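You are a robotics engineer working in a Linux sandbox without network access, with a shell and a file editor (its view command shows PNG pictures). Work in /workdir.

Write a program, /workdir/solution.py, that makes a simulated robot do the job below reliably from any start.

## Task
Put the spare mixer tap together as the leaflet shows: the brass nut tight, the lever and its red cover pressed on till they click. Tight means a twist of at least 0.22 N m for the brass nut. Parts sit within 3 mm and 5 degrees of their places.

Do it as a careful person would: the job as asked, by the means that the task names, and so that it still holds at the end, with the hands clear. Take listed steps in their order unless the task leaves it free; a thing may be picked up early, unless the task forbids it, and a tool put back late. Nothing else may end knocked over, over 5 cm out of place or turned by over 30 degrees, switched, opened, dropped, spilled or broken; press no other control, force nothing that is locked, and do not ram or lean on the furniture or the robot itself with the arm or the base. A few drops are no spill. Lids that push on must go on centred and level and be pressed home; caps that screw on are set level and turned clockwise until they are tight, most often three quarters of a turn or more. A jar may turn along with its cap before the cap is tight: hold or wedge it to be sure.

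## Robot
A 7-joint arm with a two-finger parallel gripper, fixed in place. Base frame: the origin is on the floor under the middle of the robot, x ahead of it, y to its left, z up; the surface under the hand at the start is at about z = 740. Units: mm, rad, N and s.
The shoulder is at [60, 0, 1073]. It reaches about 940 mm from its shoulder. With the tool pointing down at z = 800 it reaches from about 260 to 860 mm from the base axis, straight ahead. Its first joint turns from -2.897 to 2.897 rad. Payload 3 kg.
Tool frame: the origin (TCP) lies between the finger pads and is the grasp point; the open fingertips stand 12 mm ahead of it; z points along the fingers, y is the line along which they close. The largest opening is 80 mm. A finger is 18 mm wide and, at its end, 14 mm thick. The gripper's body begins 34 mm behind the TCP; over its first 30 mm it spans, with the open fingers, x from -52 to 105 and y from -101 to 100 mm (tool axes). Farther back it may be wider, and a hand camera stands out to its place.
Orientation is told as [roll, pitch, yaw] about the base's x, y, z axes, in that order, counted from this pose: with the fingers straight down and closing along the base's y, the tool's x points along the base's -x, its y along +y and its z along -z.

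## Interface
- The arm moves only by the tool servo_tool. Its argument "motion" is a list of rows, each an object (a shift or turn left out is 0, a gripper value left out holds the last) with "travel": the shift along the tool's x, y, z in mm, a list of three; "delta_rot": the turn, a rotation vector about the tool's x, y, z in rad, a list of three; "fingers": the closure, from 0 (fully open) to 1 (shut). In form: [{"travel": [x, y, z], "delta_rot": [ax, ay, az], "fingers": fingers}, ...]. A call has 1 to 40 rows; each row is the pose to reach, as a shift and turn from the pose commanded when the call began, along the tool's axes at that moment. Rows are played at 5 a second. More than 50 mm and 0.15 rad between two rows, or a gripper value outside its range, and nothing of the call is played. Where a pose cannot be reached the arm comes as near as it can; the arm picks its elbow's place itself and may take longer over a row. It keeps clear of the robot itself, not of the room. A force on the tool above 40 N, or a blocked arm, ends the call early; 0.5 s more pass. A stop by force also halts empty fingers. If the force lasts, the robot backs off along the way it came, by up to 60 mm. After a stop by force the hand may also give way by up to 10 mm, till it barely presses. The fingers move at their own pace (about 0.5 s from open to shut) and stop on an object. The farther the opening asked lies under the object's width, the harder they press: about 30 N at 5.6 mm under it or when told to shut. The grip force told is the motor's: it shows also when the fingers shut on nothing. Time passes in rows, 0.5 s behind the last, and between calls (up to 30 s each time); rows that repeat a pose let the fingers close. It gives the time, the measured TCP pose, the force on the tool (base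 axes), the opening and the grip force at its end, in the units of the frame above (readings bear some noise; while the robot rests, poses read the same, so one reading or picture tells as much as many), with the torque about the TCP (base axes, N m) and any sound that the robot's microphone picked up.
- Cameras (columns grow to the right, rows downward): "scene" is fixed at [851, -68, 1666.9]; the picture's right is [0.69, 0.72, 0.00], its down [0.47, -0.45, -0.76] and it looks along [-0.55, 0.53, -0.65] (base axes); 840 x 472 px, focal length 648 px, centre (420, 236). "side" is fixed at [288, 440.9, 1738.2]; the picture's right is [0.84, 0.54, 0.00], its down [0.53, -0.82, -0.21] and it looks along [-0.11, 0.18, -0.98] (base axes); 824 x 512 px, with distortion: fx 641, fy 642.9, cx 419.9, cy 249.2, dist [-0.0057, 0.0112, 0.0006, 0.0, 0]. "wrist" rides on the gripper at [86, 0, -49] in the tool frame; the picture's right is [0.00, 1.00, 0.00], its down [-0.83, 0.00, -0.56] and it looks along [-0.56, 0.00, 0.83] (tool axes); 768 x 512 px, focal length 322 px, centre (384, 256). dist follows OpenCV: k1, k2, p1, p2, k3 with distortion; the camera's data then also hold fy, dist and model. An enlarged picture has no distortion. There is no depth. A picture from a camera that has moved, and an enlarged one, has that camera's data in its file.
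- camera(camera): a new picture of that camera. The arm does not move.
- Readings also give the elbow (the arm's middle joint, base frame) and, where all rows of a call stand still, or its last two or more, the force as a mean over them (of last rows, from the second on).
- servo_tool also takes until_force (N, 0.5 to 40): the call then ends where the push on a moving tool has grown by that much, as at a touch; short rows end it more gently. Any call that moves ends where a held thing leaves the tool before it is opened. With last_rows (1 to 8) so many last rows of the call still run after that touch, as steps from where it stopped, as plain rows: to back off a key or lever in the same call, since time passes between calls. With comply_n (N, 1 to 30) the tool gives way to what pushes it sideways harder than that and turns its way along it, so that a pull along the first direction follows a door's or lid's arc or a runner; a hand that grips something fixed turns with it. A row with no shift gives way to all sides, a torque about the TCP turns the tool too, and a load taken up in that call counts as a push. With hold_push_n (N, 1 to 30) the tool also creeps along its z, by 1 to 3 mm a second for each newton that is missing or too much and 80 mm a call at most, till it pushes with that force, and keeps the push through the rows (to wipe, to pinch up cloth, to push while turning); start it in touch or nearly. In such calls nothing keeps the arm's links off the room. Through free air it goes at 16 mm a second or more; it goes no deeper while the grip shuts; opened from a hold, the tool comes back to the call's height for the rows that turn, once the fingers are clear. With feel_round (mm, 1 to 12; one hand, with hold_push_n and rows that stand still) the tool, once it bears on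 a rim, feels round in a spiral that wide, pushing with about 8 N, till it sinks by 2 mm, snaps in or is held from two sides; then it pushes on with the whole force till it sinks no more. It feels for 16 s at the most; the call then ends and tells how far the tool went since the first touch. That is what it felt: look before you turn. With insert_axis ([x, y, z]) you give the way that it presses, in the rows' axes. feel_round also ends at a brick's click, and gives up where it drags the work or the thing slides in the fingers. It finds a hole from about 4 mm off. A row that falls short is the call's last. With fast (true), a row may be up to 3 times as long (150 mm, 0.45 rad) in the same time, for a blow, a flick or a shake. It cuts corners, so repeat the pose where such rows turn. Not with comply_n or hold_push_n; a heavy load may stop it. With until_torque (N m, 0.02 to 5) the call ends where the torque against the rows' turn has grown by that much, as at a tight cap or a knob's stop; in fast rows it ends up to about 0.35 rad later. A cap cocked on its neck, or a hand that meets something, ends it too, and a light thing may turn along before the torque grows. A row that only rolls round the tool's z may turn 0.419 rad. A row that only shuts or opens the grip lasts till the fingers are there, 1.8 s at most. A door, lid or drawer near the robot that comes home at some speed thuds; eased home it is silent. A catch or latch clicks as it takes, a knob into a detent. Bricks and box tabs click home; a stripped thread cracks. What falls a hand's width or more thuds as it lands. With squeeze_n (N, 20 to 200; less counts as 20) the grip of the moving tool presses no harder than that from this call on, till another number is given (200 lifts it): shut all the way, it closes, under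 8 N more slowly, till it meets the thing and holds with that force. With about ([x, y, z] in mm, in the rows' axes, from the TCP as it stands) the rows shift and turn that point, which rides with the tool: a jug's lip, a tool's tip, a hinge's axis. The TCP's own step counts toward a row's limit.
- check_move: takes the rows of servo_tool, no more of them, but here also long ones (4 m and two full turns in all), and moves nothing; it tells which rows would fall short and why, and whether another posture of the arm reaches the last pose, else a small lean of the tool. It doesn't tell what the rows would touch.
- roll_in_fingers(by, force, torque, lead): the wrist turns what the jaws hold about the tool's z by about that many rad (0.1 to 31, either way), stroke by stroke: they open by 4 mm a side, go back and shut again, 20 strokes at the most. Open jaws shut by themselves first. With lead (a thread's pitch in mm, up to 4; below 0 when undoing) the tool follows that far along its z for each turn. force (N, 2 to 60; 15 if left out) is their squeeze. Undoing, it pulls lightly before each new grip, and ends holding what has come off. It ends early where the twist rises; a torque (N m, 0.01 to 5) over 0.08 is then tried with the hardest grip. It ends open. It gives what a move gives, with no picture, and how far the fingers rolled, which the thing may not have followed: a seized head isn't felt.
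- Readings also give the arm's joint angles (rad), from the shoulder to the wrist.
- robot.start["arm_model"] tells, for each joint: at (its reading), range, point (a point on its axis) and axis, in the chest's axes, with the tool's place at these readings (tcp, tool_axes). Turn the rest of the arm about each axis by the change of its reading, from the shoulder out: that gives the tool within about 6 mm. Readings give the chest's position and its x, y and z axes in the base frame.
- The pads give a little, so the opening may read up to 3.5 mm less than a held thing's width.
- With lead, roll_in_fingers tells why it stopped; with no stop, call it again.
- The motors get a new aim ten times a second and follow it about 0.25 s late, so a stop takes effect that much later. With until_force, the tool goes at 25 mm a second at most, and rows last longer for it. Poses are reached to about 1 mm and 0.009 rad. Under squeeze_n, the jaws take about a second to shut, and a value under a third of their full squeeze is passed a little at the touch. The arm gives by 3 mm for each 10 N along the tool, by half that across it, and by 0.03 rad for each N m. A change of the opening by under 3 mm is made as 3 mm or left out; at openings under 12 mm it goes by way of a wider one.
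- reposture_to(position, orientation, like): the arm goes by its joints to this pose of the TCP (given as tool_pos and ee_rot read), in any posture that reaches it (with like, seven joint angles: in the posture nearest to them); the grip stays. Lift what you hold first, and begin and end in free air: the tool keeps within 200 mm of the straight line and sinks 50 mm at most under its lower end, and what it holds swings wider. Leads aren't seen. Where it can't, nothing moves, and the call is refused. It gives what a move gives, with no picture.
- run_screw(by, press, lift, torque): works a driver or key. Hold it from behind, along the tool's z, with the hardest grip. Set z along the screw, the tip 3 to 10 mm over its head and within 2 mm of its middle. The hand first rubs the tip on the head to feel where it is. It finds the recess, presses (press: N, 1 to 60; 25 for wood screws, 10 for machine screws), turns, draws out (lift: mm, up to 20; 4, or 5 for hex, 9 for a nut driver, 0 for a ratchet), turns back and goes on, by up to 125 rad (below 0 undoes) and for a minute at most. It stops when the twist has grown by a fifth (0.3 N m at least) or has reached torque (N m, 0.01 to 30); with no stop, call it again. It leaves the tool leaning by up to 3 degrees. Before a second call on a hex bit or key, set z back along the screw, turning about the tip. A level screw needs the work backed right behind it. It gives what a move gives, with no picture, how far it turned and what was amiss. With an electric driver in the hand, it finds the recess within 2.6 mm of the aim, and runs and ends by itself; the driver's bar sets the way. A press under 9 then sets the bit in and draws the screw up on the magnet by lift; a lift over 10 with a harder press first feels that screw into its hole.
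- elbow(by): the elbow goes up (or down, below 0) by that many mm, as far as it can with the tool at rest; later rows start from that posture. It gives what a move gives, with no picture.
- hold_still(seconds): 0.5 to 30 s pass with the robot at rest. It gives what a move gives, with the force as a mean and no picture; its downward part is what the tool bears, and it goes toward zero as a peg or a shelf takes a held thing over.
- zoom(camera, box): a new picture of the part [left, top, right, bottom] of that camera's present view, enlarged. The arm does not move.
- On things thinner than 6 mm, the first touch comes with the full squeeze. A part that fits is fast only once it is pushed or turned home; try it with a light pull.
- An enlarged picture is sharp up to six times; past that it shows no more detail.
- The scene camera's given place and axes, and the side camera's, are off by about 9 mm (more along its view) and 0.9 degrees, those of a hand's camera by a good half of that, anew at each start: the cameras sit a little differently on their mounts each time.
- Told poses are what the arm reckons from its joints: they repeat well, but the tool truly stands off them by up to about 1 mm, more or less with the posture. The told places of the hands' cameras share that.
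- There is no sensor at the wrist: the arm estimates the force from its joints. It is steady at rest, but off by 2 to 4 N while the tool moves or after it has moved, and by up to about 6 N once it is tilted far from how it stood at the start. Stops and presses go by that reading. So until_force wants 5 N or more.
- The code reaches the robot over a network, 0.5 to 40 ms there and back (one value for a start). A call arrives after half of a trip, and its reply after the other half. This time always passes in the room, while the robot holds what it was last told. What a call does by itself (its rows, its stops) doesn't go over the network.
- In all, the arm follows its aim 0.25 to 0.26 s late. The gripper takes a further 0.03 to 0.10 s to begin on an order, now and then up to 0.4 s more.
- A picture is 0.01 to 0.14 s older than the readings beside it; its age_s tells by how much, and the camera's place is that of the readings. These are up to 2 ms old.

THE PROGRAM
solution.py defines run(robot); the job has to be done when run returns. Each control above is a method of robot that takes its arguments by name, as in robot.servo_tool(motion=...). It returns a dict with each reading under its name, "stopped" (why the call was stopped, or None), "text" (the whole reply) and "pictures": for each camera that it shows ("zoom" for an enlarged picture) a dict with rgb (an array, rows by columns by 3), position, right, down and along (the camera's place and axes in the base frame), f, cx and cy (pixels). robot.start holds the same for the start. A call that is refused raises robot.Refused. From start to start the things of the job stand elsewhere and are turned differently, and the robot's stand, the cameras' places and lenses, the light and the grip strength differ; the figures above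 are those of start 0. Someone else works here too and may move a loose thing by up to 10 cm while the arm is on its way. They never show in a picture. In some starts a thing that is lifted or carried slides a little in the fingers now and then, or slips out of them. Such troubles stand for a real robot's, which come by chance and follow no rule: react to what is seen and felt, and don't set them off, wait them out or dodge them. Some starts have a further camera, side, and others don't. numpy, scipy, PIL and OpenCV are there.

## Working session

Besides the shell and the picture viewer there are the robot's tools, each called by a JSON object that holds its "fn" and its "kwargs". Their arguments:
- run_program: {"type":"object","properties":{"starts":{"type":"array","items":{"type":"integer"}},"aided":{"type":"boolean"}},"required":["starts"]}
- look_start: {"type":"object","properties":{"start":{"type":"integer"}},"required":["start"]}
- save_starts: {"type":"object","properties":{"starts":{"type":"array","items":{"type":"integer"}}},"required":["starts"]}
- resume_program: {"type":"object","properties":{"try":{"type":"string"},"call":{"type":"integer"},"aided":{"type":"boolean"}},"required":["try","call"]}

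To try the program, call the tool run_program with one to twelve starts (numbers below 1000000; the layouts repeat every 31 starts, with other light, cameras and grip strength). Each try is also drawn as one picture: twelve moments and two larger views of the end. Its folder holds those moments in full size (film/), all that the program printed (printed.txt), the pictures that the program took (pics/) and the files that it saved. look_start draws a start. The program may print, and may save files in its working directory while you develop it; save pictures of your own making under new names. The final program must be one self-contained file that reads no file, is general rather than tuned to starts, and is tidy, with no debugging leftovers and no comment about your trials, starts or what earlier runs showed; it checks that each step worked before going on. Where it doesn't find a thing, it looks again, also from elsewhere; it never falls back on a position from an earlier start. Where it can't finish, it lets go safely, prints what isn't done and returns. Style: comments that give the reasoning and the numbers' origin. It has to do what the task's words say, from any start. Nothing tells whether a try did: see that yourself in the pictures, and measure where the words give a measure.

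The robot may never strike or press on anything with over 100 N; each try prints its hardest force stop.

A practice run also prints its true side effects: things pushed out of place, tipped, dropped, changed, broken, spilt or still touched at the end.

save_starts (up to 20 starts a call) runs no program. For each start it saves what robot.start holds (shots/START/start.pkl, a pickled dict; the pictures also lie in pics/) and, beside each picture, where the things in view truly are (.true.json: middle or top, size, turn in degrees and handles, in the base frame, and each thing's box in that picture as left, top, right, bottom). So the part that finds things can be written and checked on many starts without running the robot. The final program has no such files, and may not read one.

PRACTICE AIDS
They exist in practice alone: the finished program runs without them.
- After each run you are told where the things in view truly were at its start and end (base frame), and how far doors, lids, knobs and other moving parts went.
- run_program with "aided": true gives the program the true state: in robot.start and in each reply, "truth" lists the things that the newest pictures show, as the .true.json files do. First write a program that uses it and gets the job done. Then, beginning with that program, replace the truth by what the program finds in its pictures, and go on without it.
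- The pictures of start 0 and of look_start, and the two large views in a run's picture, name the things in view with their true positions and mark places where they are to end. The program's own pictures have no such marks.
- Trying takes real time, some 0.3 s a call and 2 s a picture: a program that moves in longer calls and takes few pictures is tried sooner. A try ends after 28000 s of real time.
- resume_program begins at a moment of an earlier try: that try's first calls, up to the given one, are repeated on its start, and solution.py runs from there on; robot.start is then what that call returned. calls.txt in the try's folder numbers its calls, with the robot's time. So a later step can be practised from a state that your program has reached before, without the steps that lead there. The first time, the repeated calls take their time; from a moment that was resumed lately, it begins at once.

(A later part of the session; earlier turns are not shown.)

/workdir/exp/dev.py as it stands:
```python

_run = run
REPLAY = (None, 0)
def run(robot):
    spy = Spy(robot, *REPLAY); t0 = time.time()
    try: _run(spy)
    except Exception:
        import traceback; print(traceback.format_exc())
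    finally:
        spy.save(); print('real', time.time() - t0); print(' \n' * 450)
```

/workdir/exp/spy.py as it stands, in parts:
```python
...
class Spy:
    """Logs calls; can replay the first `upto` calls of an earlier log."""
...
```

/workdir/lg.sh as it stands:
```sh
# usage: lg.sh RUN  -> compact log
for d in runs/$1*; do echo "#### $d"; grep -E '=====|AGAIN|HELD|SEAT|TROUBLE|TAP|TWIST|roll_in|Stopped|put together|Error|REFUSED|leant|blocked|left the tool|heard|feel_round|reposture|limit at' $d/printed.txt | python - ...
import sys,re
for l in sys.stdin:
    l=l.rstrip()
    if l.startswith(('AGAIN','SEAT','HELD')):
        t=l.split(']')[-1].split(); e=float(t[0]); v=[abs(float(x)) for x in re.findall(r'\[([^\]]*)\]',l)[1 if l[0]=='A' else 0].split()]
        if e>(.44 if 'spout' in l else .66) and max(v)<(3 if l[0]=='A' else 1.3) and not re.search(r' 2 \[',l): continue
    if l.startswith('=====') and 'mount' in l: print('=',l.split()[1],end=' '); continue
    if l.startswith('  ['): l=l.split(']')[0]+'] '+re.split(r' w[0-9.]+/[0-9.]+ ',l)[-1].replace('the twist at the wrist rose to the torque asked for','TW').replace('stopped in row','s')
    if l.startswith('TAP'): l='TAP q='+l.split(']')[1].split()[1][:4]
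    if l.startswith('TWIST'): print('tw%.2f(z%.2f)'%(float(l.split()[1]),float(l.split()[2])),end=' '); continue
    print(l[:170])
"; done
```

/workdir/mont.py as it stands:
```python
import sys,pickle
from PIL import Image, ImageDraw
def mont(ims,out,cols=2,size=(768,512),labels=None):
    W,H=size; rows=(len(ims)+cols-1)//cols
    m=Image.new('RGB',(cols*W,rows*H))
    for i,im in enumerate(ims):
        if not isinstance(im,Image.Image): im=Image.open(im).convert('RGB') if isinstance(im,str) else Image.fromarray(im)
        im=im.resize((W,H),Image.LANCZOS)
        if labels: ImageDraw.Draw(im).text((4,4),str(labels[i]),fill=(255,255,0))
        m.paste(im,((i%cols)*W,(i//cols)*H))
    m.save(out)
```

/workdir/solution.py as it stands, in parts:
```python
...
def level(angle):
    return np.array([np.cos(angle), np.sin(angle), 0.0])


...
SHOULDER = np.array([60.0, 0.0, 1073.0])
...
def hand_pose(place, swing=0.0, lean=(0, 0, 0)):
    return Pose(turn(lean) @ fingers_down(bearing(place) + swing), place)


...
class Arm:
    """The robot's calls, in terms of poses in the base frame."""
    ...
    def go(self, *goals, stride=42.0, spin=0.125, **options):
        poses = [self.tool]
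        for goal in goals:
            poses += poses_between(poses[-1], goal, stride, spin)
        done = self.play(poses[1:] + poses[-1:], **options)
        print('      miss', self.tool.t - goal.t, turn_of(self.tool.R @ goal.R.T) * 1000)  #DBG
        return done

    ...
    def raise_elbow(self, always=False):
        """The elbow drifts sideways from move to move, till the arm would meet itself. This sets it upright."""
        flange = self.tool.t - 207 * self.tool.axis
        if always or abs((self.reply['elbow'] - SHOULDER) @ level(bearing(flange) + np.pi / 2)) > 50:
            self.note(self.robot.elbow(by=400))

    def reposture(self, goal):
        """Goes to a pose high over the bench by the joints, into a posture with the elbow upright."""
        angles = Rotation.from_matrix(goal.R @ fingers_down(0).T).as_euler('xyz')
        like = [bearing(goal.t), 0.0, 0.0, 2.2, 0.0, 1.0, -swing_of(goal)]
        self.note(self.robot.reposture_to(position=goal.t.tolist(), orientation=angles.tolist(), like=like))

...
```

{"fn": "run_program", "kwargs": {"starts": [5,13,35,41,42,45]}}

```text
start 5: the program ran to its end; ended at 8 s after 6 calls; force stops 0; side effects: none; picture: runs/015_start5/film.png
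truly, at the start (base frame, mm): base seal middle [38.0, 566.0, 762.0], turned 6.0 degrees; plinth ring middle [431.0, 748.0, 747.0], turned 177.0 degrees; slip ring middle [28.0, 655.0, 762.0], turned 6.0 degrees; swivel spout middle [232.0, 473.0, 771.0], turned 171.0 degrees; slip ring middle [19.0, 745.0, 762.0], turned 6.0 degrees; tap cartridge middle [518.0, 614.0, 774.0], turned -94.0 degrees; dome cover middle [448.0, 587.0, 758.0], turned -81.0 degrees; brass nut middle [287.0, 784.0, 748.0], turned 81.0 degrees; spare tap lever middle [262.0, 704.0, 758.0], turned 11.0 degrees; screw cover middle [372.0, 705.0, 746.0], turned 15.0 degrees; rail knob middle [-205.0, 578.0, 752.0], turned 0.0 degrees; rail knob middle [-145.0, 578.0, 752.0], turned 0.0 degrees
truly, at the end (base frame, mm): base seal middle [38.0, 566.0, 762.0], turned 6.0 degrees; plinth ring middle [431.0, 748.0, 747.0], turned 177.0 degrees; slip ring middle [28.0, 655.0, 762.0], turned 6.0 degrees; swivel spout middle [232.0, 473.0, 771.0], turned 171.0 degrees; slip ring middle [19.0, 745.0, 762.0], turned 6.0 degrees; tap cartridge middle [518.0, 614.0, 774.0], turned -94.0 degrees; dome cover middle [448.0, 587.0, 758.0], turned -81.0 degrees; brass nut middle [287.0, 784.0, 748.0], turned 81.0 degrees; spare tap lever middle [262.0, 704.0, 758.0], turned 11.0 degrees; screw cover middle [372.0, 705.0, 746.0], turned 15.0 degrees; cutlery pot middle [-175.0, 673.0, 787.0], turned 0.0 degrees; rail knob middle [-145.0, 578.0, 752.0], turned 0.0 degrees; rail knob middle [-205.0, 578.0, 752.0], turned 0.0 degrees; tap parts board middle [-16.0, 651.0, 766.0], turned 6.0 degrees
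  [1] t4.7 20  [-107.1 537.8 1139.4] [0.004 0.0 1.304] F[0.3 1.0 -0.5] T[-0.07 0.03 0.17] w80.1/0.0 out of reach approached as far as the arm can: row 13 (row 13: the arm would meet the robot's body; short by 21.0 mm and 0.122 rad)
      miss [-50.16 -56.81  59.4 ] [   0.15    4.03 -460.98]
  [2] t5.5 elbow by=400 [-107.1 537.7 1139.3] [0.003 0.0 1.302] F[0.4 0.9 -0.3] T[-0.05 0.05 0.19] w80.1/0.1 out of reach approached as far as the arm can: row 1
  [3] t6.2 9  [-107.1 537.7 1139.3] [0.003 0.0 1.302] F[0.5 0.8 -0.4] T[-0.03 0.05 0.18] w80.1/0.0 out of reach approached as far as the arm can: row 1 (row 1: the arm would meet the robot's body; short by 7.0 mm and 0.052 rad)
      miss [-50.16 -56.91  59.3 ] [   0.11    3.02 -462.98]
  [4] t7.1 2  [-107.1 537.7 1139.3] [0.003 0.0 1.302] F[0.3 1.0 -0.4] T[-0.06 0.05 0.18] w80.1/0.1 
      miss [0. 0. 0.] [0. 0. 0.]
REFUSED reposture_to it found no way there; nothing moved
Stopped: the arm doesn't get to where it has to. Not done: base seal, plinth ring, slip ring, spout, slip ring, cartridge, brass nut, dome cover, lever, red cover.
  [5] t8.0 2  [-107.1 537.7 1139.3] [0.003 0.0 1.302] F[0.4 0.9 -0.4] T[-0.04 0.03 0.17] w80.1/0.2 
      miss [0. 0. 0.] [0. 0. 0.]
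real 11.357643604278564

start 13: the program ran to its end; ended at 717 s after 344 calls; force stops 0; side effects: none; picture: runs/015_start13/film.png
truly, at the start (base frame, mm): base seal middle [285.0, 604.0, 762.0], turned -55.0 degrees; plinth ring middle [591.0, 466.0, 747.0], turned -125.0 degrees; slip ring middle [358.0, 656.0, 762.0], turned -55.0 degrees; swivel spout middle [300.0, 847.0, 760.0], turned -135.0 degrees; slip ring middle [432.0, 708.0, 762.0], turned -55.0 degrees; tap cartridge middle [690.0, 270.0, 774.0], turned 14.0 degrees; dome cover middle [408.0, 335.0, 758.0], turned -34.0 degrees; brass nut middle [553.0, 573.0, 748.0], turned 130.0 degrees; spare tap lever middle [752.0, 358.0, 758.0], turned -5.0 degrees; screw cover middle [432.0, 260.0, 746.0], turned -38.0 degrees
truly, at the end (base frame, mm): base seal middle [458.0, 487.0, 754.0], turned -80.0 degrees; plinth ring middle [458.0, 486.0, 764.0], turned -111.0 degrees; slip ring middle [459.0, 486.0, 774.0], turned -72.0 degrees; swivel spout middle [406.0, 539.0, 819.0], turned -45.0 degrees; slip ring middle [458.0, 487.0, 835.0], turned -64.0 degrees; tap cartridge middle [458.0, 487.0, 859.0], turned 43.0 degrees; dome cover middle [458.0, 486.0, 856.0], turned -29.0 degrees; brass nut middle [458.0, 486.0, 855.0], turned 85.0 degrees; spare tap lever middle [431.0, 513.0, 895.0], turned -44.0 degrees; screw cover middle [458.0, 487.0, 908.0], turned -25.0 degrees; tap leaflet middle [684.0, 712.0, 873.0], turned -45.0 degrees; tap parts board middle [333.0, 693.0, 766.0], turned -55.0 degrees
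57.8 486.7 923.4] [0.0 -0.002 0.878] F[-0.1 0.0 0.9] T[-0.11 0.03 0.05] w16.9/30.4 
      miss [-0.4   0.63 -0.81] [-2.43  0.91 -0.  ]
  [337] t701.0 2  [458.0 485.7 924.2] [0.003 -0.009 0.878] F[-0.1 -0.9 -0.6] T[-0.02 0.09 0.04] w16.9/30.1 
      miss [-0.2  -0.37 -0.01] [ 4.87 -1.25  0.02]
  [338] t703.5 10 until_force=6.0 [458.6 486.5 916.9] [0.003 -0.009 0.878] F[-1.0 -1.5 2.6] T[0.02 0.13 0.11] w16.9/29.9 
      miss [0.4  0.43 2.69] [ 4.87 -1.25 -0.  ]
ENTRY red cover 162.6920773604379 [-1.  -1.5  2.6]
  [339] t704.6 3 until_force=6.0 [458.8 486.8 916.9] [0.0 -0.005 0.878] F[0.0 -1.1 1.0] T[0.02 0.11 0.12] w16.9/29.6 stopped in row 3: FORCE
      miss [0.6  0.73 4.29] [-0.12 -1.01 -0.02]
DOWN red cover 162.69033217970969 [ 0.  -1.1  1. ]
  [340] t707.2 18 until_force=15 [458.9 487.0 916.8] [0.0 -0.005 0.878] F[-0.1 -1.5 2.2] T[-0.04 0.03 0.08] w16.9/29.9 stopped in row 10: FORCE
      miss [ 0.1  0.2 13.9] [0. 0. 0.]
  [341] t710.8 18 until_force=21 [458.7 486.6 914.6] [-0.002 -0.012 0.876] F[0.8 -1.5 0.7] T[-0.02 0.06 0.05] w16.7/30.2 heard: snap | stopped in row 15: FORCE
      miss [-0.2 -0.4 11.8] [ 4.1  -6.01 -2.02]
  [342] t712.1 3  [458.8 486.7 914.6] [0.002 -0.003 0.876] F[-0.2 -1.1 -0.3] T[0.02 0.08 0.05] w33.7/0.1 
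  [343] t714.2 8  [458.1 486.8 974.7] [0.002 -0.003 0.876] F[-1.2 1.3 -1.3] T[-0.18 0.04 -0.05] w33.7/0.0 
      miss [-0.68  0.32  0.1 ] [0. 0. 0.]
The tap is put together.
  [344] t716.5 9  [458.1 486.1 1080.2] [0.002 -0.003 0.876] F[0.5 -0.1 0.9] T[-0.06 0.22 -0.09] w33.7/0.1 
      miss [ 0.   -0.7  -0.02] [0. 0. 0.]
real 1026.3584847450256

start 35: the program ran to its end; ended at 537 s after 277 calls; force stops 0; side effects: none; picture: runs/015_start35/film.png
truly, at the start (base frame, mm): base seal middle [544.0, 182.0, 762.0], turned -78.0 degrees; plinth ring middle [834.0, -87.0, 747.0], turned -158.0 degrees; slip ring middle [632.0, 201.0, 762.0], turned -78.0 degrees; swivel spout middle [467.0, 160.0, 771.0], turned 98.0 degrees; slip ring middle [720.0, 220.0, 762.0], turned -78.0 degrees; tap cartridge middle [782.0, -188.0, 774.0], turned 177.0 degrees; dome cover middle [556.0, -71.0, 758.0], turned 58.0 degrees; brass nut middle [783.0, 21.0, 748.0], turned 63.0 degrees; spare tap lever middle [686.0, -210.0, 758.0], turned 60.0 degrees; screw cover middle [483.0, -172.0, 746.0], turned -74.0 degrees; tap parts board middle [622.0, 245.0, 766.0], turned -78.0 degrees
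truly, at the end (base frame, mm): base seal middle [668.0, 21.0, 755.0], turned -91.0 degrees; plinth ring middle [668.0, 20.0, 764.0], turned -160.0 degrees; slip ring middle [668.0, 20.0, 774.0], turned -98.0 degrees; swivel spout middle [668.0, 94.0, 819.0], turned -90.0 degrees; slip ring middle [668.0, 21.0, 835.0], turned -89.0 degrees; tap cartridge middle [668.0, 20.0, 859.0], turned -166.0 degrees; dome cover middle [668.0, 20.0, 856.0], turned 67.0 degrees; brass nut middle [668.0, 20.0, 855.0], turned 6.0 degrees; spare tap lever middle [667.0, 58.0, 895.0], turned -89.0 degrees; screw cover middle [668.0, 20.0, 908.0], turned -49.0 degrees; tap leaflet middle [987.0, 20.0, 873.0], turned -90.0 degrees; tap parts board middle [623.0, 245.0, 766.0], turned -78.0 degrees
] [0.0 -0.005 0.039] F[0.6 -1.2 0.1] T[0.21 0.24 -0.14] w17.1/41.4 
      miss [-0.87 -0.27  0.24] [-1.99  2.66  0.97]
  [270] t522.3 2  [668.6 20.6 923.9] [0.007 -0.016 0.039] F[1.0 -2.1 1.6] T[0.25 0.22 -0.14] w17.1/40.9 
      miss [ 0.53  0.63 -0.06] [ 5.43 -8.06  1.04]
  [271] t524.8 10 until_force=6.0 [668.6 19.6 916.6] [0.0 -0.003 0.038] F[1.4 -1.1 1.3] T[0.12 0.19 -0.05] w17.1/41.4 stopped in row 10: FORCE
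      miss [ 0.53 -0.37  2.64] [-2.07  4.66 -1.07]
ENTRY red cover 162.63758350483306 [ 1.4 -1.1  1.3]
  [272] t526.0 3 until_force=6.0 [668.9 19.6 916.6] [0.0 -0.003 0.038] F[0.8 -0.6 0.8] T[0.11 0.16 -0.08] w17.1/41.0 stopped in row 3: FORCE
      miss [ 0.83 -0.37  4.24] [-2.06  4.66  0.  ]
DOWN red cover 162.63758350483306 [ 0.8 -0.6  0.8]
  [273] t528.5 18 until_force=15 [669.0 19.5 916.5] [0.0 -0.003 0.038] F[-0.9 -1.4 2.3] T[0.15 0.11 -0.11] w17.1/40.7 stopped in row 10: FORCE
      miss [ 0.1 -0.1 13.9] [0. 0. 0.]
  [274] t531.5 18 until_force=21 [668.6 19.9 915.6] [0.0 -0.005 0.038] F[-1.6 -0.7 1.7] T[0.15 -0.03 -0.11] w17.1/40.7 heard: snap | stopped in row 12: FORCE
      miss [-0.4  0.4 13.1] [ 0.08 -2.   -0.  ]
  [275] t532.9 3  [668.7 19.8 915.6] [0.0 -0.005 0.038] F[-0.9 -0.7 0.3] T[0.12 0.01 -0.11] w33.8/0.1 
  [276] t535.0 8  [668.6 19.4 975.4] [0.0 -0.005 0.038] F[0.4 -0.7 0.4] T[0.2 0.16 -0.26] w33.8/0.1 
      miss [ 0.2  -0.39 -0.2 ] [0. 0. 0.]
The tap is put together.
  [277] t537.3 9  [668.2 19.0 1079.7] [0.002 -0.005 0.038] F[0.2 -1.3 0.4] T[0.11 0.11 -0.25] w33.8/0.1 
      miss [-0.4  -0.4  -0.52] [2.   0.08 0.01]
real 799.4827058315277

start 41: the program ran to its end; ended at 627 s after 312 calls; force stops 1, the hardest at 40 N; side effects: none; picture: runs/015_start41/film.png
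truly, at the start (base frame, mm): base seal middle [96.0, 583.0, 762.0], turned -9.0 degrees; plinth ring middle [479.0, 674.0, 747.0], turned 3.0 degrees; slip ring middle [110.0, 672.0, 762.0], turned -9.0 degrees; swivel spout middle [-20.0, 625.0, 779.0], turned 74.0 degrees; slip ring middle [123.0, 761.0, 762.0], turned -9.0 degrees; tap cartridge middle [273.0, 832.0, 774.0], turned -85.0 degrees; dome cover middle [381.0, 735.0, 758.0], turned -157.0 degrees; brass nut middle [601.0, 563.0, 748.0], turned -6.0 degrees; spare tap lever middle [254.0, 539.0, 758.0], turned -43.0 degrees; screw cover middle [201.0, 837.0, 746.0], turned -63.0 degrees; rail knob middle [-155.0, 628.0, 752.0], turned 0.0 degrees; rail knob middle [-95.0, 628.0, 752.0], turned 0.0 degrees; cutlery pot middle [-125.0, 723.0, 787.0], turned 0.0 degrees
truly, at the end (base frame, mm): base seal middle [280.0, 668.0, 754.0], turned -34.0 degrees; plinth ring middle [281.0, 668.0, 764.0], turned 15.0 degrees; slip ring middle [281.0, 667.0, 774.0], turned -64.0 degrees; swivel spout middle [206.0, 668.0, 819.0], turned 0.0 degrees; slip ring middle [280.0, 668.0, 835.0], turned 170.0 degrees; tap cartridge middle [280.0, 669.0, 859.0], turned 164.0 degrees; dome cover middle [280.0, 668.0, 856.0], turned -151.0 degrees; brass nut middle [280.0, 668.0, 855.0], turned -2.0 degrees; spare tap lever middle [242.0, 669.0, 895.0], turned 0.0 degrees; screw cover middle [198.0, 837.0, 746.0], turned -64.0 degrees
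439.0 815.2] [0.002 0.004 1.649] F[0.4 0.4 -0.6] T[0.25 -0.03 0.21] w33.9/0.1 
      miss [ 0.07 -1.29  0.91] [-4.14  1.69  5.89]
  [299] pic
AGAIN red cover [ 47.55 440.95 740.01] [1.72 0.96 0.01] [-0.  0. -0.] 0.03 0.0
TROUBLE the red cover isn't where it was
  [300] t606.3 17  [-43.1 597.4 1080.3] [0.001 0.0 1.74] F[0.1 0.2 -0.4] T[0.23 0.17 0.07] w79.5/0.0 
      miss [ 1.73  0.13 -0.02] [-0.17  0.99 -3.59]
  [301] pic
  [302] t608.5 8  [44.9 435.2 1079.5] [0.002 -0.003 1.601] F[-0.4 0.3 0.6] T[0.0 0.16 0.01] w79.5/0.0 
      miss [-0.22 -0.83 -0.79] [ 2.94  2.09 -2.59]
  [303] pic
  [304] t610.5 7  [195.2 415.2 1080.2] [0.003 0.004 1.251] F[0.0 0.2 -0.2] T[0.1 0.13 0.03] w79.5/0.1 
      miss [-0.19  0.69 -0.05] [-2.86  4.1  -2.59]
  [305] pic
  [306] t612.6 8  [260.1 614.2 1080.3] [-0.002 -0.004 1.251] F[0.2 -0.4 -0.6] T[0.06 -0.04 -0.05] w79.5/0.1 
      miss [-0.79  0.14  0.03] [ 3.17 -3.15 -2.59]
  [307] pic
  [308] t615.4 11  [329.4 342.2 1080.3] [-0.002 0.0 0.91] F[0.1 -0.5 -0.7] T[0.18 0.3 0.01] w79.5/0.1 
      miss [ 0.18 -0.62  0.13] [-1.23 -1.58  6.41]
  [309] pic
  [310] t617.6 8  [497.5 418.4 1080.0] [0.003 0.002 0.758] F[-1.1 -0.1 0.8] T[-0.11 -0.28 0.11] w79.5/0.0 
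      miss [ 0.33 -0.94 -0.12] [ 0.79  3.52 -5.59]
  [311] pic
FOUND red cover False (np.float64(1.04), array([197.36, 837.98, 739.4 ]), 0.0)
Stopped: the hand finds no way to take the red cover. Not done: red cover.
  [312] t627.1 2  [497.5 418.5 1079.9] [0.003 0.002 0.758] F[-1.0 0.1 0.7] T[-0.13 -0.27 0.1] w79.5/0.0 
      miss [-0.21  0.14 -0.2 ] [-0.61 -0.24 -1.34]
real 894.695573091507

start 42: the program ran to its end; ended at 631 s after 326 calls; force stops 0; side effects: none; picture: runs/015_start42/film.png
truly, at the start (base frame, mm): base seal middle [351.0, 474.0, 762.0], turned -48.0 degrees; plinth ring middle [795.0, 196.0, 747.0], turned -152.0 degrees; slip ring middle [418.0, 534.0, 762.0], turned -48.0 degrees; swivel spout middle [293.0, 601.0, 779.0], turned 29.0 degrees; slip ring middle [485.0, 594.0, 762.0], turned -48.0 degrees; tap cartridge middle [412.0, 327.0, 774.0], turned -123.0 degrees; dome cover middle [646.0, 356.0, 758.0], turned -142.0 degrees; brass nut middle [492.0, 271.0, 748.0], turned 104.0 degrees; spare tap lever middle [742.0, 317.0, 758.0], turned 62.0 degrees; screw cover middle [606.0, 461.0, 746.0], turned 143.0 degrees; rail knob middle [235.0, 653.0, 752.0], turned -45.0 degrees; rail knob middle [193.0, 695.0, 752.0], turned -45.0 degrees; tap parts board middle [388.0, 568.0, 766.0], turned -48.0 degrees
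truly, at the end (base frame, mm): base seal middle [529.0, 415.0, 755.0], turned -68.0 degrees; plinth ring middle [529.0, 416.0, 764.0], turned -125.0 degrees; slip ring middle [529.0, 416.0, 774.0], turned -81.0 degrees; swivel spout middle [477.0, 468.0, 819.0], turned -45.0 degrees; slip ring middle [529.0, 416.0, 835.0], turned 143.0 degrees; tap cartridge middle [529.0, 416.0, 859.0], turned -130.0 degrees; dome cover middle [529.0, 416.0, 856.0], turned -123.0 degrees; brass nut middle [529.0, 416.0, 855.0], turned 98.0 degrees; spare tap lever middle [502.0, 442.0, 895.0], turned -45.0 degrees; screw cover middle [529.0, 416.0, 908.0], turned 145.0 degrees; tap leaflet middle [681.0, 660.0, 873.0], turned -50.0 degrees; tap parts board middle [388.0, 568.0, 766.0], turned -48.0 degrees
5.5] [0.002 -0.015 0.724] F[0.5 -0.8 -0.5] T[0.07 0.25 0.25] w16.8/34.2 
      miss [ 0.09 -0.29 -0.35] [ 3.59 -2.24  0.08]
  [319] t615.5 2  [528.4 415.2 924.0] [0.002 -0.015 0.724] F[-0.3 -1.1 -0.3] T[0.05 0.14 0.25] w16.8/34.2 
      miss [-0.01 -0.19  0.15] [ 3.59 -2.24  0.  ]
  [320] t618.0 10 until_force=6.0 [529.0 415.6 916.3] [-0.004 -0.007 0.724] F[0.7 -1.3 4.2] T[-0.02 0.23 0.27] w16.8/33.8 
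      miss [0.59 0.21 2.45] [-6.2  -0.22 -0.06]
ENTRY red cover 162.44616442035442 [ 0.7 -1.3  4.2]
  [321] t619.1 3 until_force=6.0 [528.9 415.8 916.4] [-0.007 -0.01 0.725] F[-1.2 -1.2 1.6] T[0.0 0.14 0.31] w16.5/33.9 stopped in row 3: FORCE
      miss [0.49 0.41 4.15] [-6.46 -4.46  0.96]
DOWN red cover 162.54831785896135 [-1.2 -1.2  1.6]
  [322] t621.8 18 until_force=15 [529.0 415.9 916.2] [-0.007 -0.01 0.725] F[-0.7 0.0 0.1] T[-0.14 0.17 0.27] w16.8/33.7 stopped in row 11: FORCE
      miss [ 0.1  0.1 13.8] [0. 0. 0.]
  [323] t624.9 18 until_force=21 [528.5 415.9 915.2] [-0.007 -0.014 0.724] F[-1.8 -4.4 1.0] T[0.12 0.29 0.29] w16.8/33.9 heard: snap | stopped in row 13: FORCE
      miss [-0.5  0.  13. ] [ 2.65 -3.   -1.  ]
  [324] t626.6 3  [528.5 415.8 915.2] [-0.007 -0.016 0.724] F[0.7 -1.2 0.0] T[0.06 0.18 0.26] w33.6/0.1 
  [325] t628.7 8  [528.2 415.5 974.9] [-0.004 -0.009 0.724] F[-0.4 -0.7 0.2] T[-0.12 0.1 0.01] w33.6/0.1 
      miss [ 0.7   0.02 -0.29] [-2.39  7.23  0.04]
The tap is put together.
  [326] t631.0 9  [528.0 415.1 1080.2] [-0.004 -0.009 0.724] F[-0.1 -0.2 0.6] T[-0.03 0.24 0.13] w33.6/0.0 
      miss [-0.2  -0.4  -0.15] [0. 0. 0.]
real 980.0179290771484

start 45: the program ran to its end; ended at 527 s after 256 calls; force stops 0; side effects: none; picture: runs/015_start45/film.png
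truly, at the start (base frame, mm): base seal middle [565.0, 104.0, 762.0], turned -93.0 degrees; plinth ring middle [732.0, -128.0, 747.0], turned 90.0 degrees; slip ring middle [655.0, 100.0, 762.0], turned -93.0 degrees; swivel spout middle [699.0, 236.0, 779.0], turned -145.0 degrees; slip ring middle [745.0, 95.0, 762.0], turned -93.0 degrees; tap cartridge middle [603.0, -300.0, 774.0], turned -113.0 degrees; dome cover middle [751.0, 0.0, 758.0], turned 87.0 degrees; brass nut middle [693.0, -291.0, 748.0], turned -61.0 degrees; spare tap lever middle [902.0, -250.0, 758.0], turned 153.0 degrees; screw cover middle [511.0, -120.0, 746.0], turned 170.0 degrees; tap parts board middle [657.0, 145.0, 766.0], turned -93.0 degrees
truly, at the end (base frame, mm): base seal middle [618.0, -29.0, 754.0], turned -114.0 degrees; plinth ring middle [618.0, -30.0, 764.0], turned 94.0 degrees; slip ring middle [618.0, -30.0, 774.0], turned 146.0 degrees; swivel spout middle [618.0, 44.0, 819.0], turned -90.0 degrees; slip ring middle [619.0, -29.0, 835.0], turned -135.0 degrees; tap cartridge middle [618.0, -30.0, 859.0], turned -86.0 degrees; dome cover middle [618.0, -29.0, 856.0], turned 106.0 degrees; brass nut middle [618.0, -30.0, 855.0], turned -67.0 degrees; spare tap lever middle [425.0, -496.0, 755.0], turned 88.0 degrees; screw cover middle [511.0, -120.0, 746.0], turned 170.0 degrees; cutlery pot middle [673.0, 375.0, 787.0], turned -90.0 degrees; rail knob middle [578.0, 345.0, 752.0], turned -90.0 degrees; tap parts board middle [657.0, 145.0, 766.0], turned -93.0 degrees; rail knob middle [578.0, 405.0, 752.0], turned -90.0 degrees
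5.83 -0.24  3.31] [ -0.61 -12.92  -2.33] 0.2 0.42273592948913574
SEAT lever 2 [-4.44 -0.5   3.45] [-6.53 -7.7   0.95] 0.2 0.42949727177619934
  [244] t504.3 20  [580.2 -313.5 1079.8] [0.0 0.005 -0.536] F[-1.0 0.6 0.1] T[-0.1 -0.03 0.14] w80.0/0.1 
      miss [ 0.84  0.13 -0.3 ] [2.57 4.29 6.03]
  [245] pic
  [246] t506.5 8  [461.6 -170.9 1079.4] [-0.004 -0.005 -0.41] F[-0.1 -1.5 -0.7] T[0.3 -0.13 0.07] w80.0/0.1 
      miss [ 0.13  0.74 -0.71] [-5.65 -3.01 -7.98]
  [247] pic
  [248] t509.4 11  [704.9 -34.7 1080.2] [-0.002 0.002 -0.047] F[0.4 -1.0 -1.7] T[0.11 0.02 -0.02] w80.0/0.0 
      miss [-0.46 -0.07  0.1 ] [-1.9   2.1   5.04]
  [249] pic
  [250] t511.6 8  [495.9 -23.1 1080.1] [0.0 -0.002 -0.056] F[0.7 -0.8 0.5] T[0.23 0.02 0.1] w80.0/0.1 
      miss [ 0.3   0.63 -0.03] [-0.11 -2.   -3.97]
  [251] pic
  [252] t513.6 7  [476.7 127.0 1080.5] [0.002 -0.001 0.299] F[0.5 -1.9 -0.5] T[0.2 0.02 -0.03] w80.0/0.1 
      miss [-0.26  0.03  0.33] [ 2.21 -0.37  1.03]
  [253] pic
  [254] t515.8 8  [609.0 255.8 1079.9] [0.002 -0.002 0.435] F[-0.6 -1.6 0.7] T[0.25 -0.25 0.11] w80.0/0.1 
      miss [ 0.03 -0.11 -0.29] [ 2.66 -0.97 -2.96]
  [255] pic
FOUND lever False None
FOUND red cover False (np.float64(1.12), array([ 512.23, -118.76,  740.22]), 0.0)
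FOUND lever True (np.float64(1.25), array([ 427.96, -457.76,  770.86]), 3.08)
Stopped: the hand finds no way to take the lever. Not done: lever, red cover.
  [256] t527.0 2  [609.0 255.6 1079.9] [0.002 -0.002 0.435] F[-0.5 -1.6 0.5] T[0.25 -0.23 0.11] w80.0/0.0 
      miss [ 0.14 -0.23 -0.29] [-0.14 -1.13 -0.6 ]
real 751.5385007858276
```

```bash
cd /workdir; sed -i "s/print(' \\\\n' \* 450)/print('=' * 1600)/" exp/dev.py; tail -3 exp/dev.py; sh lg.sh 015 | grep -v '^SEAT.* 2 \[' | cut -c1-150
```

```text
        import traceback; print(traceback.format_exc())
    finally:
        spy.save(); print('real', time.time() - t0); print('=' * 1600)
#### runs/015_start13
TAP q=0.79
= 0 SEAT base seal 1 [-0.32 -0.41 -0.79] [ 0.16 -0.33  0.  ] 0.21 0.02910572662949562
= 1 = 2 SEAT slip ring 1 [ 0.25 -0.03  0.22] [-0.09  0.12  0.  ] 0.66 0.53360515832901
===== 3 spout [ 46.29 503.28 770.73] [0.66 4.98 5.34] 71
===== 3 spout [174.49 563.64 746.66] [ 0.8   1.94 47.91] 71
AGAIN spout [ 50.83 500.7  779.76] [ 4.81 -2.24 -0.51] [ 0.    0.03 -0.  ] 0.32 0.3254862129688263
TROUBLE the spout isn't where it was
===== 3 spout [172.51 425.75 746.66] [ 0.37  1.37 54.49] 71
===== 3 slip ring [560.45 330.99 741.51] [ 0.27  0.27 12.06] 72.2
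===== 3 lever [724.67 103.87 740.  ] [ 0.37  0.1  19.06] 59
= 3 = 4 = 5 = 6   [228] fingers rolled: 17.977 | strokes: 7
  [233] fingers rolled: 3.997 | strokes: 5
  [238] fingers rolled: 3.019 | strokes: 4 | stopped: TW
tw0.44(z0.04) = 7 = 8   [318] heard: snap | s 14: FORCE
= 9   [341] heard: snap | s 15: FORCE
The tap is put together.
#### runs/015_start35
TAP q=0.82
= 0 = 1 = 2 ===== 3 slip ring [ 500.97 -311.69  740.5 ] [ 0. -0. 12.] 72.2
= 3 = 4 = 5 = 6   [169] fingers rolled: 17.977 | strokes: 7
  [174] fingers rolled: 1.466 | strokes: 3 | stopped: TW
tw0.56(z-0.15) = 7 = 8   [251] heard: snap
= 9   [274] heard: snap | s 12: FORCE
The tap is put together.
#### runs/015_start41
TAP q=0.78
= 0 HELD base seal [-0.56  0.17  1.96] [ 0.15 -1.46 -0.  ] 0.9
  [36] s 7: the held thing left the tool; the commanded pose is now the measured one
TROUBLE the base seal slipped in the fingers
===== 1 plinth ring [456.03 502.75 740.  ] [ 0.39  0.   14.06] 74.5
= 1 = 2 ===== 3 dome cover [430.41 521.92 740.  ] [ 0.15  0.36 23.06] 73.4
AGAIN dome cover [381.65 735.28 740.58] [1.16 0.49 0.58] [ 0. -0. -0.] 0.59 0.9571129083633423
===== 3 cartridge [181.46 443.69 740.  ] [ 0.2   0.26 49.43] 39.1
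===== 3 red cover [ 45.57 439.76 740.  ] [ 0.04  0.33 15.43] 33.8
  [120] s 1: the force on the tool passed its limit at 40 N (the readings are from after the stop); the commanded pose is now the measured one
= 3 = 4   [169] the tool went since the first touch: [1.2 -0.7 -20.2] | s 2: it sank and bears again or is held from two sides; the commanded pose is 
= 5 = 6   [212] fingers rolled: 17.802 | strokes: 7
  [220] fingers rolled: 1.501 | strokes: 3 | stopped: TW
tw0.58(z0.06) = 7 = 8   [295] heard: snap | s 16: FORCE
= 9 AGAIN red cover [ 47.55 440.95 740.01] [1.72 0.96 0.01] [-0.  0. -0.] 0.03 0.0
TROUBLE the red cover isn't where it was
Stopped: the hand finds no way to take the red cover. Not done: red cover.
#### runs/015_start42
TAP q=0.82
= 0 = 1 = 2 ===== 3 red cover [618.37 156.93 740.  ] [ 0. -0. 13.] 33.8
= 3 AGAIN spout [368.42 638.43 761.72] [-1.33 -1.99  4.11] [ 0.   -0.01 -0.  ] 0.71 0.992518424987793
= 4 = 5 = 6   [164] s 4: the held thing left the tool; the commanded pose is now the measured one
TROUBLE the brass nut slipped in the fingers
= 6   [192] s 7: the held thing left the tool; the commanded pose is now the measured one
TROUBLE the brass nut slipped in the fingers
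= 6   [228] fingers rolled: 17.977 | strokes: 7
  [232] fingers rolled: 2.129 | strokes: 5 | stopped: TW
tw0.51(z-0.02) = 7 = 8   [305] heard: snap | s 13: FORCE
= 9   [323] heard: snap | s 13: FORCE
The tap is put together.
#### runs/015_start45
TAP q=0.79
= 0 = 1 = 2 ===== 3 lever [ 504.74 -406.73  740.  ] [-0.23 -0.23 28.43] 59
AGAIN lever [ 870.36 -232.42  740.72] [ 0.44 -1.87  0.72] [-0.    0.   -0.02] 0.6 0.8854459524154663
= 3 = 4 = 5 = 6   [169] fingers rolled: 17.994 | strokes: 7
  [174] fingers rolled: 3.037 | strokes: 6 | stopped: TW
tw0.81(z0.01) = 7 = 8 AGAIN lever [ 505.59 -406.64  740.4 ] [ 0.8  -0.06  0.4 ] [-0.   -0.    0.15] 0.62 0.8283156752586365
  [237] s 5: the held thing left the tool; the commanded pose is now the measured one
TROUBLE the lever slipped in the fingers
Stopped: the hand finds no way to take the lever. Not done: lever, red cover.
#### runs/015_start5
REFUSED reposture_to it found no way there; nothing moved
Stopped: the arm doesn't get to where it has to. Not done: base seal, plinth ring, slip ring, spout, slip ring, cartridge, brass nut, dome cover, leve
```

```bash
cd /workdir; awk '/===== 3 red cover/{f=1} /===== 3 spout mount/{f=0} f' runs/015_start41/printed.txt | cut -c1-230; echo; awk '/===== 8/{f=1} /SEAT/{f=0} f' runs/015_start45/printed.txt | cut -c1-230;  awk '/===== 6/{f=1} /fingers rolled/{f=0} f' runs/015_start42/printed.txt | grep -E 'left the|=====|FOUND|until_force=20' | cut -c1-230
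```

```text
===== 3 red cover [ 45.57 439.76 740.  ] [ 0.04  0.33 15.43] 33.8
  [112] t229.2 34  [196.4 808.9 806.9] [0.003 0.522 -1.707] F[-0.4 -0.9 -0.4] T[0.2 -0.07 0.06] w33.9/0.1 
      miss [ 1.32  0.51 -0.69] [-1.93 -2.37 -7.46]
  [113] pic
AGAIN red cover [200.77 837.15 740.59] [ 1.14 -0.42  0.59] [ 0. -0. -0.] 0.95 0.8352957367897034
  [114] t230.5 3  [196.3 815.0 794.9] [-0.005 0.524 -1.702] F[0.6 -0.1 -1.0] T[0.19 -0.12 0.1] w33.9/0.1 
      miss [-0.77 -0.4   0.31] [0.96 4.24 1.54]
  [115] t233.4 12 until_force=6.0 [200.2 836.5 758.4] [-0.005 0.524 -1.703] F[0.9 0.3 0.7] T[0.07 -0.06 0.28] w33.9/0.1 
      miss [0.4  0.28 0.19] [0.96 4.24 0.54]
  [116] t234.3 2 until_force=6.0 [200.4 837.7 756.7] [0.0 0.518 -1.7] F[-0.1 -0.7 3.1] T[0.04 0.0 0.22] w33.9/0.0 
      miss [ 0.41 -0.01  1.08] [-5.55  0.72  1.03]
  [117] t235.3 2 until_force=6.0 [200.4 837.7 756.7] [0.003 0.527 -1.697] F[-0.3 -1.1 5.5] T[0.01 0.0 0.18] w33.9/0.1 
      miss [ 0.41 -0.01  1.08] [ 3.04 -3.01  2.53]
  [118] t236.2 2 until_force=6.0 [200.2 837.6 756.7] [0.003 0.529 -1.698] F[1.6 -1.6 6.9] T[0.0 0.01 0.19] w33.6/0.1 
      miss [ 0.21 -0.11  1.08] [ 5.02 -3.27  1.53]
  [119] t237.1 2 until_force=6.0 [200.3 837.6 756.5] [-0.006 0.523 -1.709] F[1.2 -2.6 7.4] T[0.1 0.02 0.18] w33.6/0.0 
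      miss [ 0.31 -0.11  0.88] [ 0.1   5.23 -4.97]
  [120] t238.2 3 squeeze_n=60 [199.2 837.6 756.3] [0.0 0.52 -1.706] F[0.3 1.6 -0.1] T[-0.03 0.08 0.05] w18.3/0.0 stopped in row 1: the force on the tool passed its limit at 40 N (the readings are from after the stop); the commande
  [121] t240.1 7 until_force=20 [198.5 837.9 772.4] [0.0 0.52 -1.706] F[0.4 0.6 -0.8] T[0.04 -0.01 -0.07] w18.9/0.0 
      miss [-0.7  0.3  0.1] [0. 0. 0.]
  [122] t246.8 31  [46.2 439.8 780.7] [0.003 0.522 2.43] F[-1.3 -1.0 -1.4] T[0.33 -0.08 0.2] w18.9/0.0 
      miss [ 1.4  -0.16 -0.6 ] [-0.92  2.91  4.56]
  [123] t250.0 13 until_force=6.0 [45.1 440.2 754.6] [0.003 0.522 2.43] F[-0.9 0.8 -1.1] T[0.12 -0.12 0.1] w18.9/0.0 stopped in row 13: FORCE
      miss [0.3  0.24 1.3 ] [-0.92  2.91  4.56]
  [124] t251.3 3  [45.1 440.2 754.6] [0.003 0.522 2.43] F[-1.0 0.9 -1.0] T[0.11 -0.12 0.11] w33.9/0.0 
  [125] t253.4 8  [22.1 459.7 806.5] [0.003 0.522 2.43] F[-1.1 -0.7 -0.9] T[0.34 0.02 -0.14] w33.9/0.1 
      miss [-0.46 -0.17 -0.11] [0. 0. 0.]

===== 8 lever mount [ 0.  0. 18.] 59
  [230] t477.1 18  [504.6 -407.4 818.5] [0.003 0.002 -0.929] F[1.0 -1.1 1.4] T[0.21 0.08 0.07] w58.8/0.2 
      miss [-0.45  0.26  0.32] [ 3.4  -1.21  1.4 ]
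  [231] pic
AGAIN lever [ 505.59 -406.64  740.4 ] [ 0.8  -0.06  0.4 ] [-0.   -0.    0.15] 0.62 0.8283156752586365
  [232] t478.5 3  [506.0 -407.8 802.9] [-0.004 0.002 -0.791] F[-0.5 -1.7 -0.2] T[0.33 -0.21 0.14] w58.8/0.0 
      miss [ 0.13 -0.1  -0.27] [-1.41  4.24 -9.61]
  [233] t481.4 12 until_force=6.0 [505.8 -408.2 761.8] [-0.004 -0.007 -0.773] F[-0.4 0.2 1.4] T[0.16 0.0 0.05] w58.8/0.0 
      miss [-0.07 -0.5   0.63] [-7.76 -2.19  8.37]
  [234] t482.4 2 until_force=6.0 [506.2 -407.9 757.8] [0.005 0.002 -0.782] F[-0.7 0.3 1.0] T[0.05 -0.13 0.2] w58.8/0.2 
      miss [ 0.33 -0.2  -0.37] [ 4.96 -2.1  -0.62]
  [235] t483.7 3 squeeze_n=60 [506.2 -407.9 757.8] [0.005 0.002 -0.782] F[-0.5 0.6 1.0] T[0.02 -0.12 0.2] w41.8/44.7 
  [236] t485.6 7 until_force=20 [505.7 -407.8 773.7] [0.005 0.002 -0.782] F[0.5 0.0 -2.6] T[0.04 -0.15 -0.06] w41.8/44.6 
      miss [-0.5  0.1 -0.1] [0. 0. 0.]
  [237] t487.0 30  [505.5 -406.9 871.0] [0.005 0.004 -0.784] F[-0.1 -0.3 -2.1] T[-0.01 -0.16 -0.08] w0.0/34.4 stopped in row 5: the held thing left the tool; the commanded pose is now the measured one
      miss [-113.06 -376.76  -55.04] [    3.91     7.19 -2363.04]
TROUBLE the lever slipped in the fingers
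  [238] t488.6 3  [505.7 -406.9 870.7] [0.005 0.005 -0.784] F[0.0 -0.2 -1.7] T[0.03 0.06 -0.11] w59.2/0.1 
  [239] t490.7 8  [505.7 -407.6 931.1] [0.005 0.005 -0.784] F[-0.9 0.2 -0.9] T[0.0 -0.17 -0.02] w59.2/0.1 
      miss [-0.   -0.28  0.4 ] [0. 0. 0.]
  [240] t494.3 15  [617.9 -29.4 982.1] [0.0 -0.003 -0.949] F[0.3 -1.3 -2.1] T[0.24 -0.06 -0.08] w80.0/0.2 
      miss [-0.66  0.74  0.06] [-2.44 -1.74  3.03]
  [241] pic
  [242] t498.5 18  [618.6 -30.4 981.6] [0.0 0.002 0.841] F[-1.2 -0.6 0.4] T[0.16 -0.12 -0.03] w80.0/0.0 
      miss [ 0.05 -0.35 -0.4 ] [-1.5   1.33 -6.97]
  [243] pic
===== 6 brass nut mount [ 0.  0. 16.] 65.7
  [163] t280.9 7 until_force=20 [491.9 270.9 772.2] [0.002 0.003 0.523] F[-0.1 0.9 -1.8] T[-0.04 0.16 -0.04] w49.0/34.0 
  [164] t282.1 16  [492.5 270.5 838.6] [0.002 0.002 0.523] F[-0.1 1.1 -0.3] T[-0.01 0.07 0.12] w0.0/23.7 stopped in row 4: the held thing left the tool; the commanded pose is now the measured one
FOUND dome cover False (np.float64(1.2), array([646.49, 355.18, 739.3 ]), 0.0)
FOUND lever False (np.float64(1.13), array([760.39, 348.12, 739.37]), 0.0)
FOUND brass nut False (np.float64(1.26), array([493.39, 269.04, 739.11]), 0.0)
FOUND red cover False (np.float64(1.19), array([617.63, 156.06, 739.71]), 0.0)
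===== 6 brass nut mount [ 0.  0. 16.] 65.7
  [192] t331.5 7 until_force=20 [493.2 271.1 773.2] [0.007 -0.002 0.524] F[0.4 -0.6 -0.8] T[-0.07 0.19 -0.11] w0.0/25.9 stopped in row 7: the held thing left the tool; the commanded pose is now the measured one
FOUND dome cover False (np.float64(1.19), array([646.48, 355.26, 739.36]), 0.0)
FOUND lever False (np.float64(1.13), array([760.43, 348.17, 739.41]), 0.0)
FOUND brass nut False (np.float64(1.26), array([493.81, 270.28, 739.2 ]), 0.0)
FOUND red cover False (np.float64(1.19), array([617.8 , 156.23, 739.55]), 0.0)
===== 6 brass nut mount [ 0.  0. 16.] 65.7
  [217] t380.2 7 until_force=20 [494.5 271.7 772.8] [0.002 0.004 0.522] F[0.5 0.6 -1.1] T[-0.24 0.12 0.01] w48.7/34.1 
```

View /workdir/runs/015_start41/film.png

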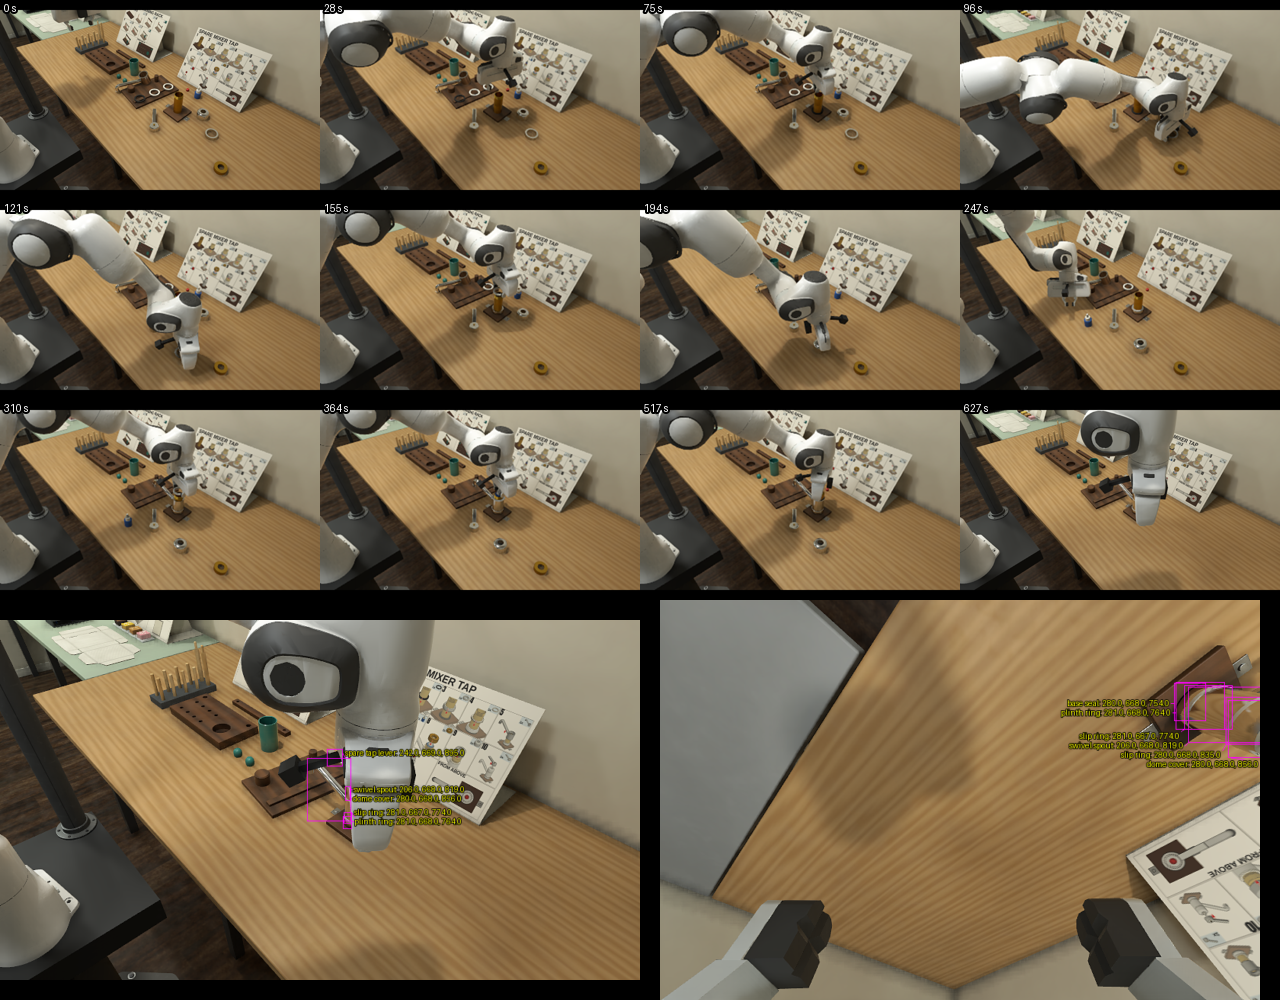

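```bash
cd /workdir; cat > exp/e10.py <<'EOF'

def run(robot):
    spy = Spy(robot); spy.quiet = True
    arm = Arm(spy)
    def show(t): print(t, arm.tool.t, arm.reply['joint angles'], arm.reply['elbow'], [l for l in arm.reply['text'].split('\n') if 'reach' in l])
    show('start'); t0 = arm.tool
    arm.raise_elbow(True); show('elbow')
    arm.raise_elbow(True); show('elbow')
    for goal in (hand_pose(np.array([-57, 595, 1080.])), hand_pose(np.array([100, 480, 1100.]))):
        try: arm.reposture(goal); show('repost')
        except robot.Refused as e: print('refused', e)
    for b in np.arange(1.3, 2.5, 0.2):
        for r in (300, 360, 440):
            arm.go(hand_pose(SHOULDER * X + level(b) * r + Z * 1080)); arm.raise_elbow()
            miss = np.linalg.norm(arm.tool.t - (SHOULDER * X + level(b) * r + Z * 1080))
            if miss > 3: show('b %.1f r %d' % (b, r))
EOF
cat src/[a-h]_*.py exp/spy.py exp/e10.py | grep -v '#DBG' > solution.py
```

```text
(no output)
```

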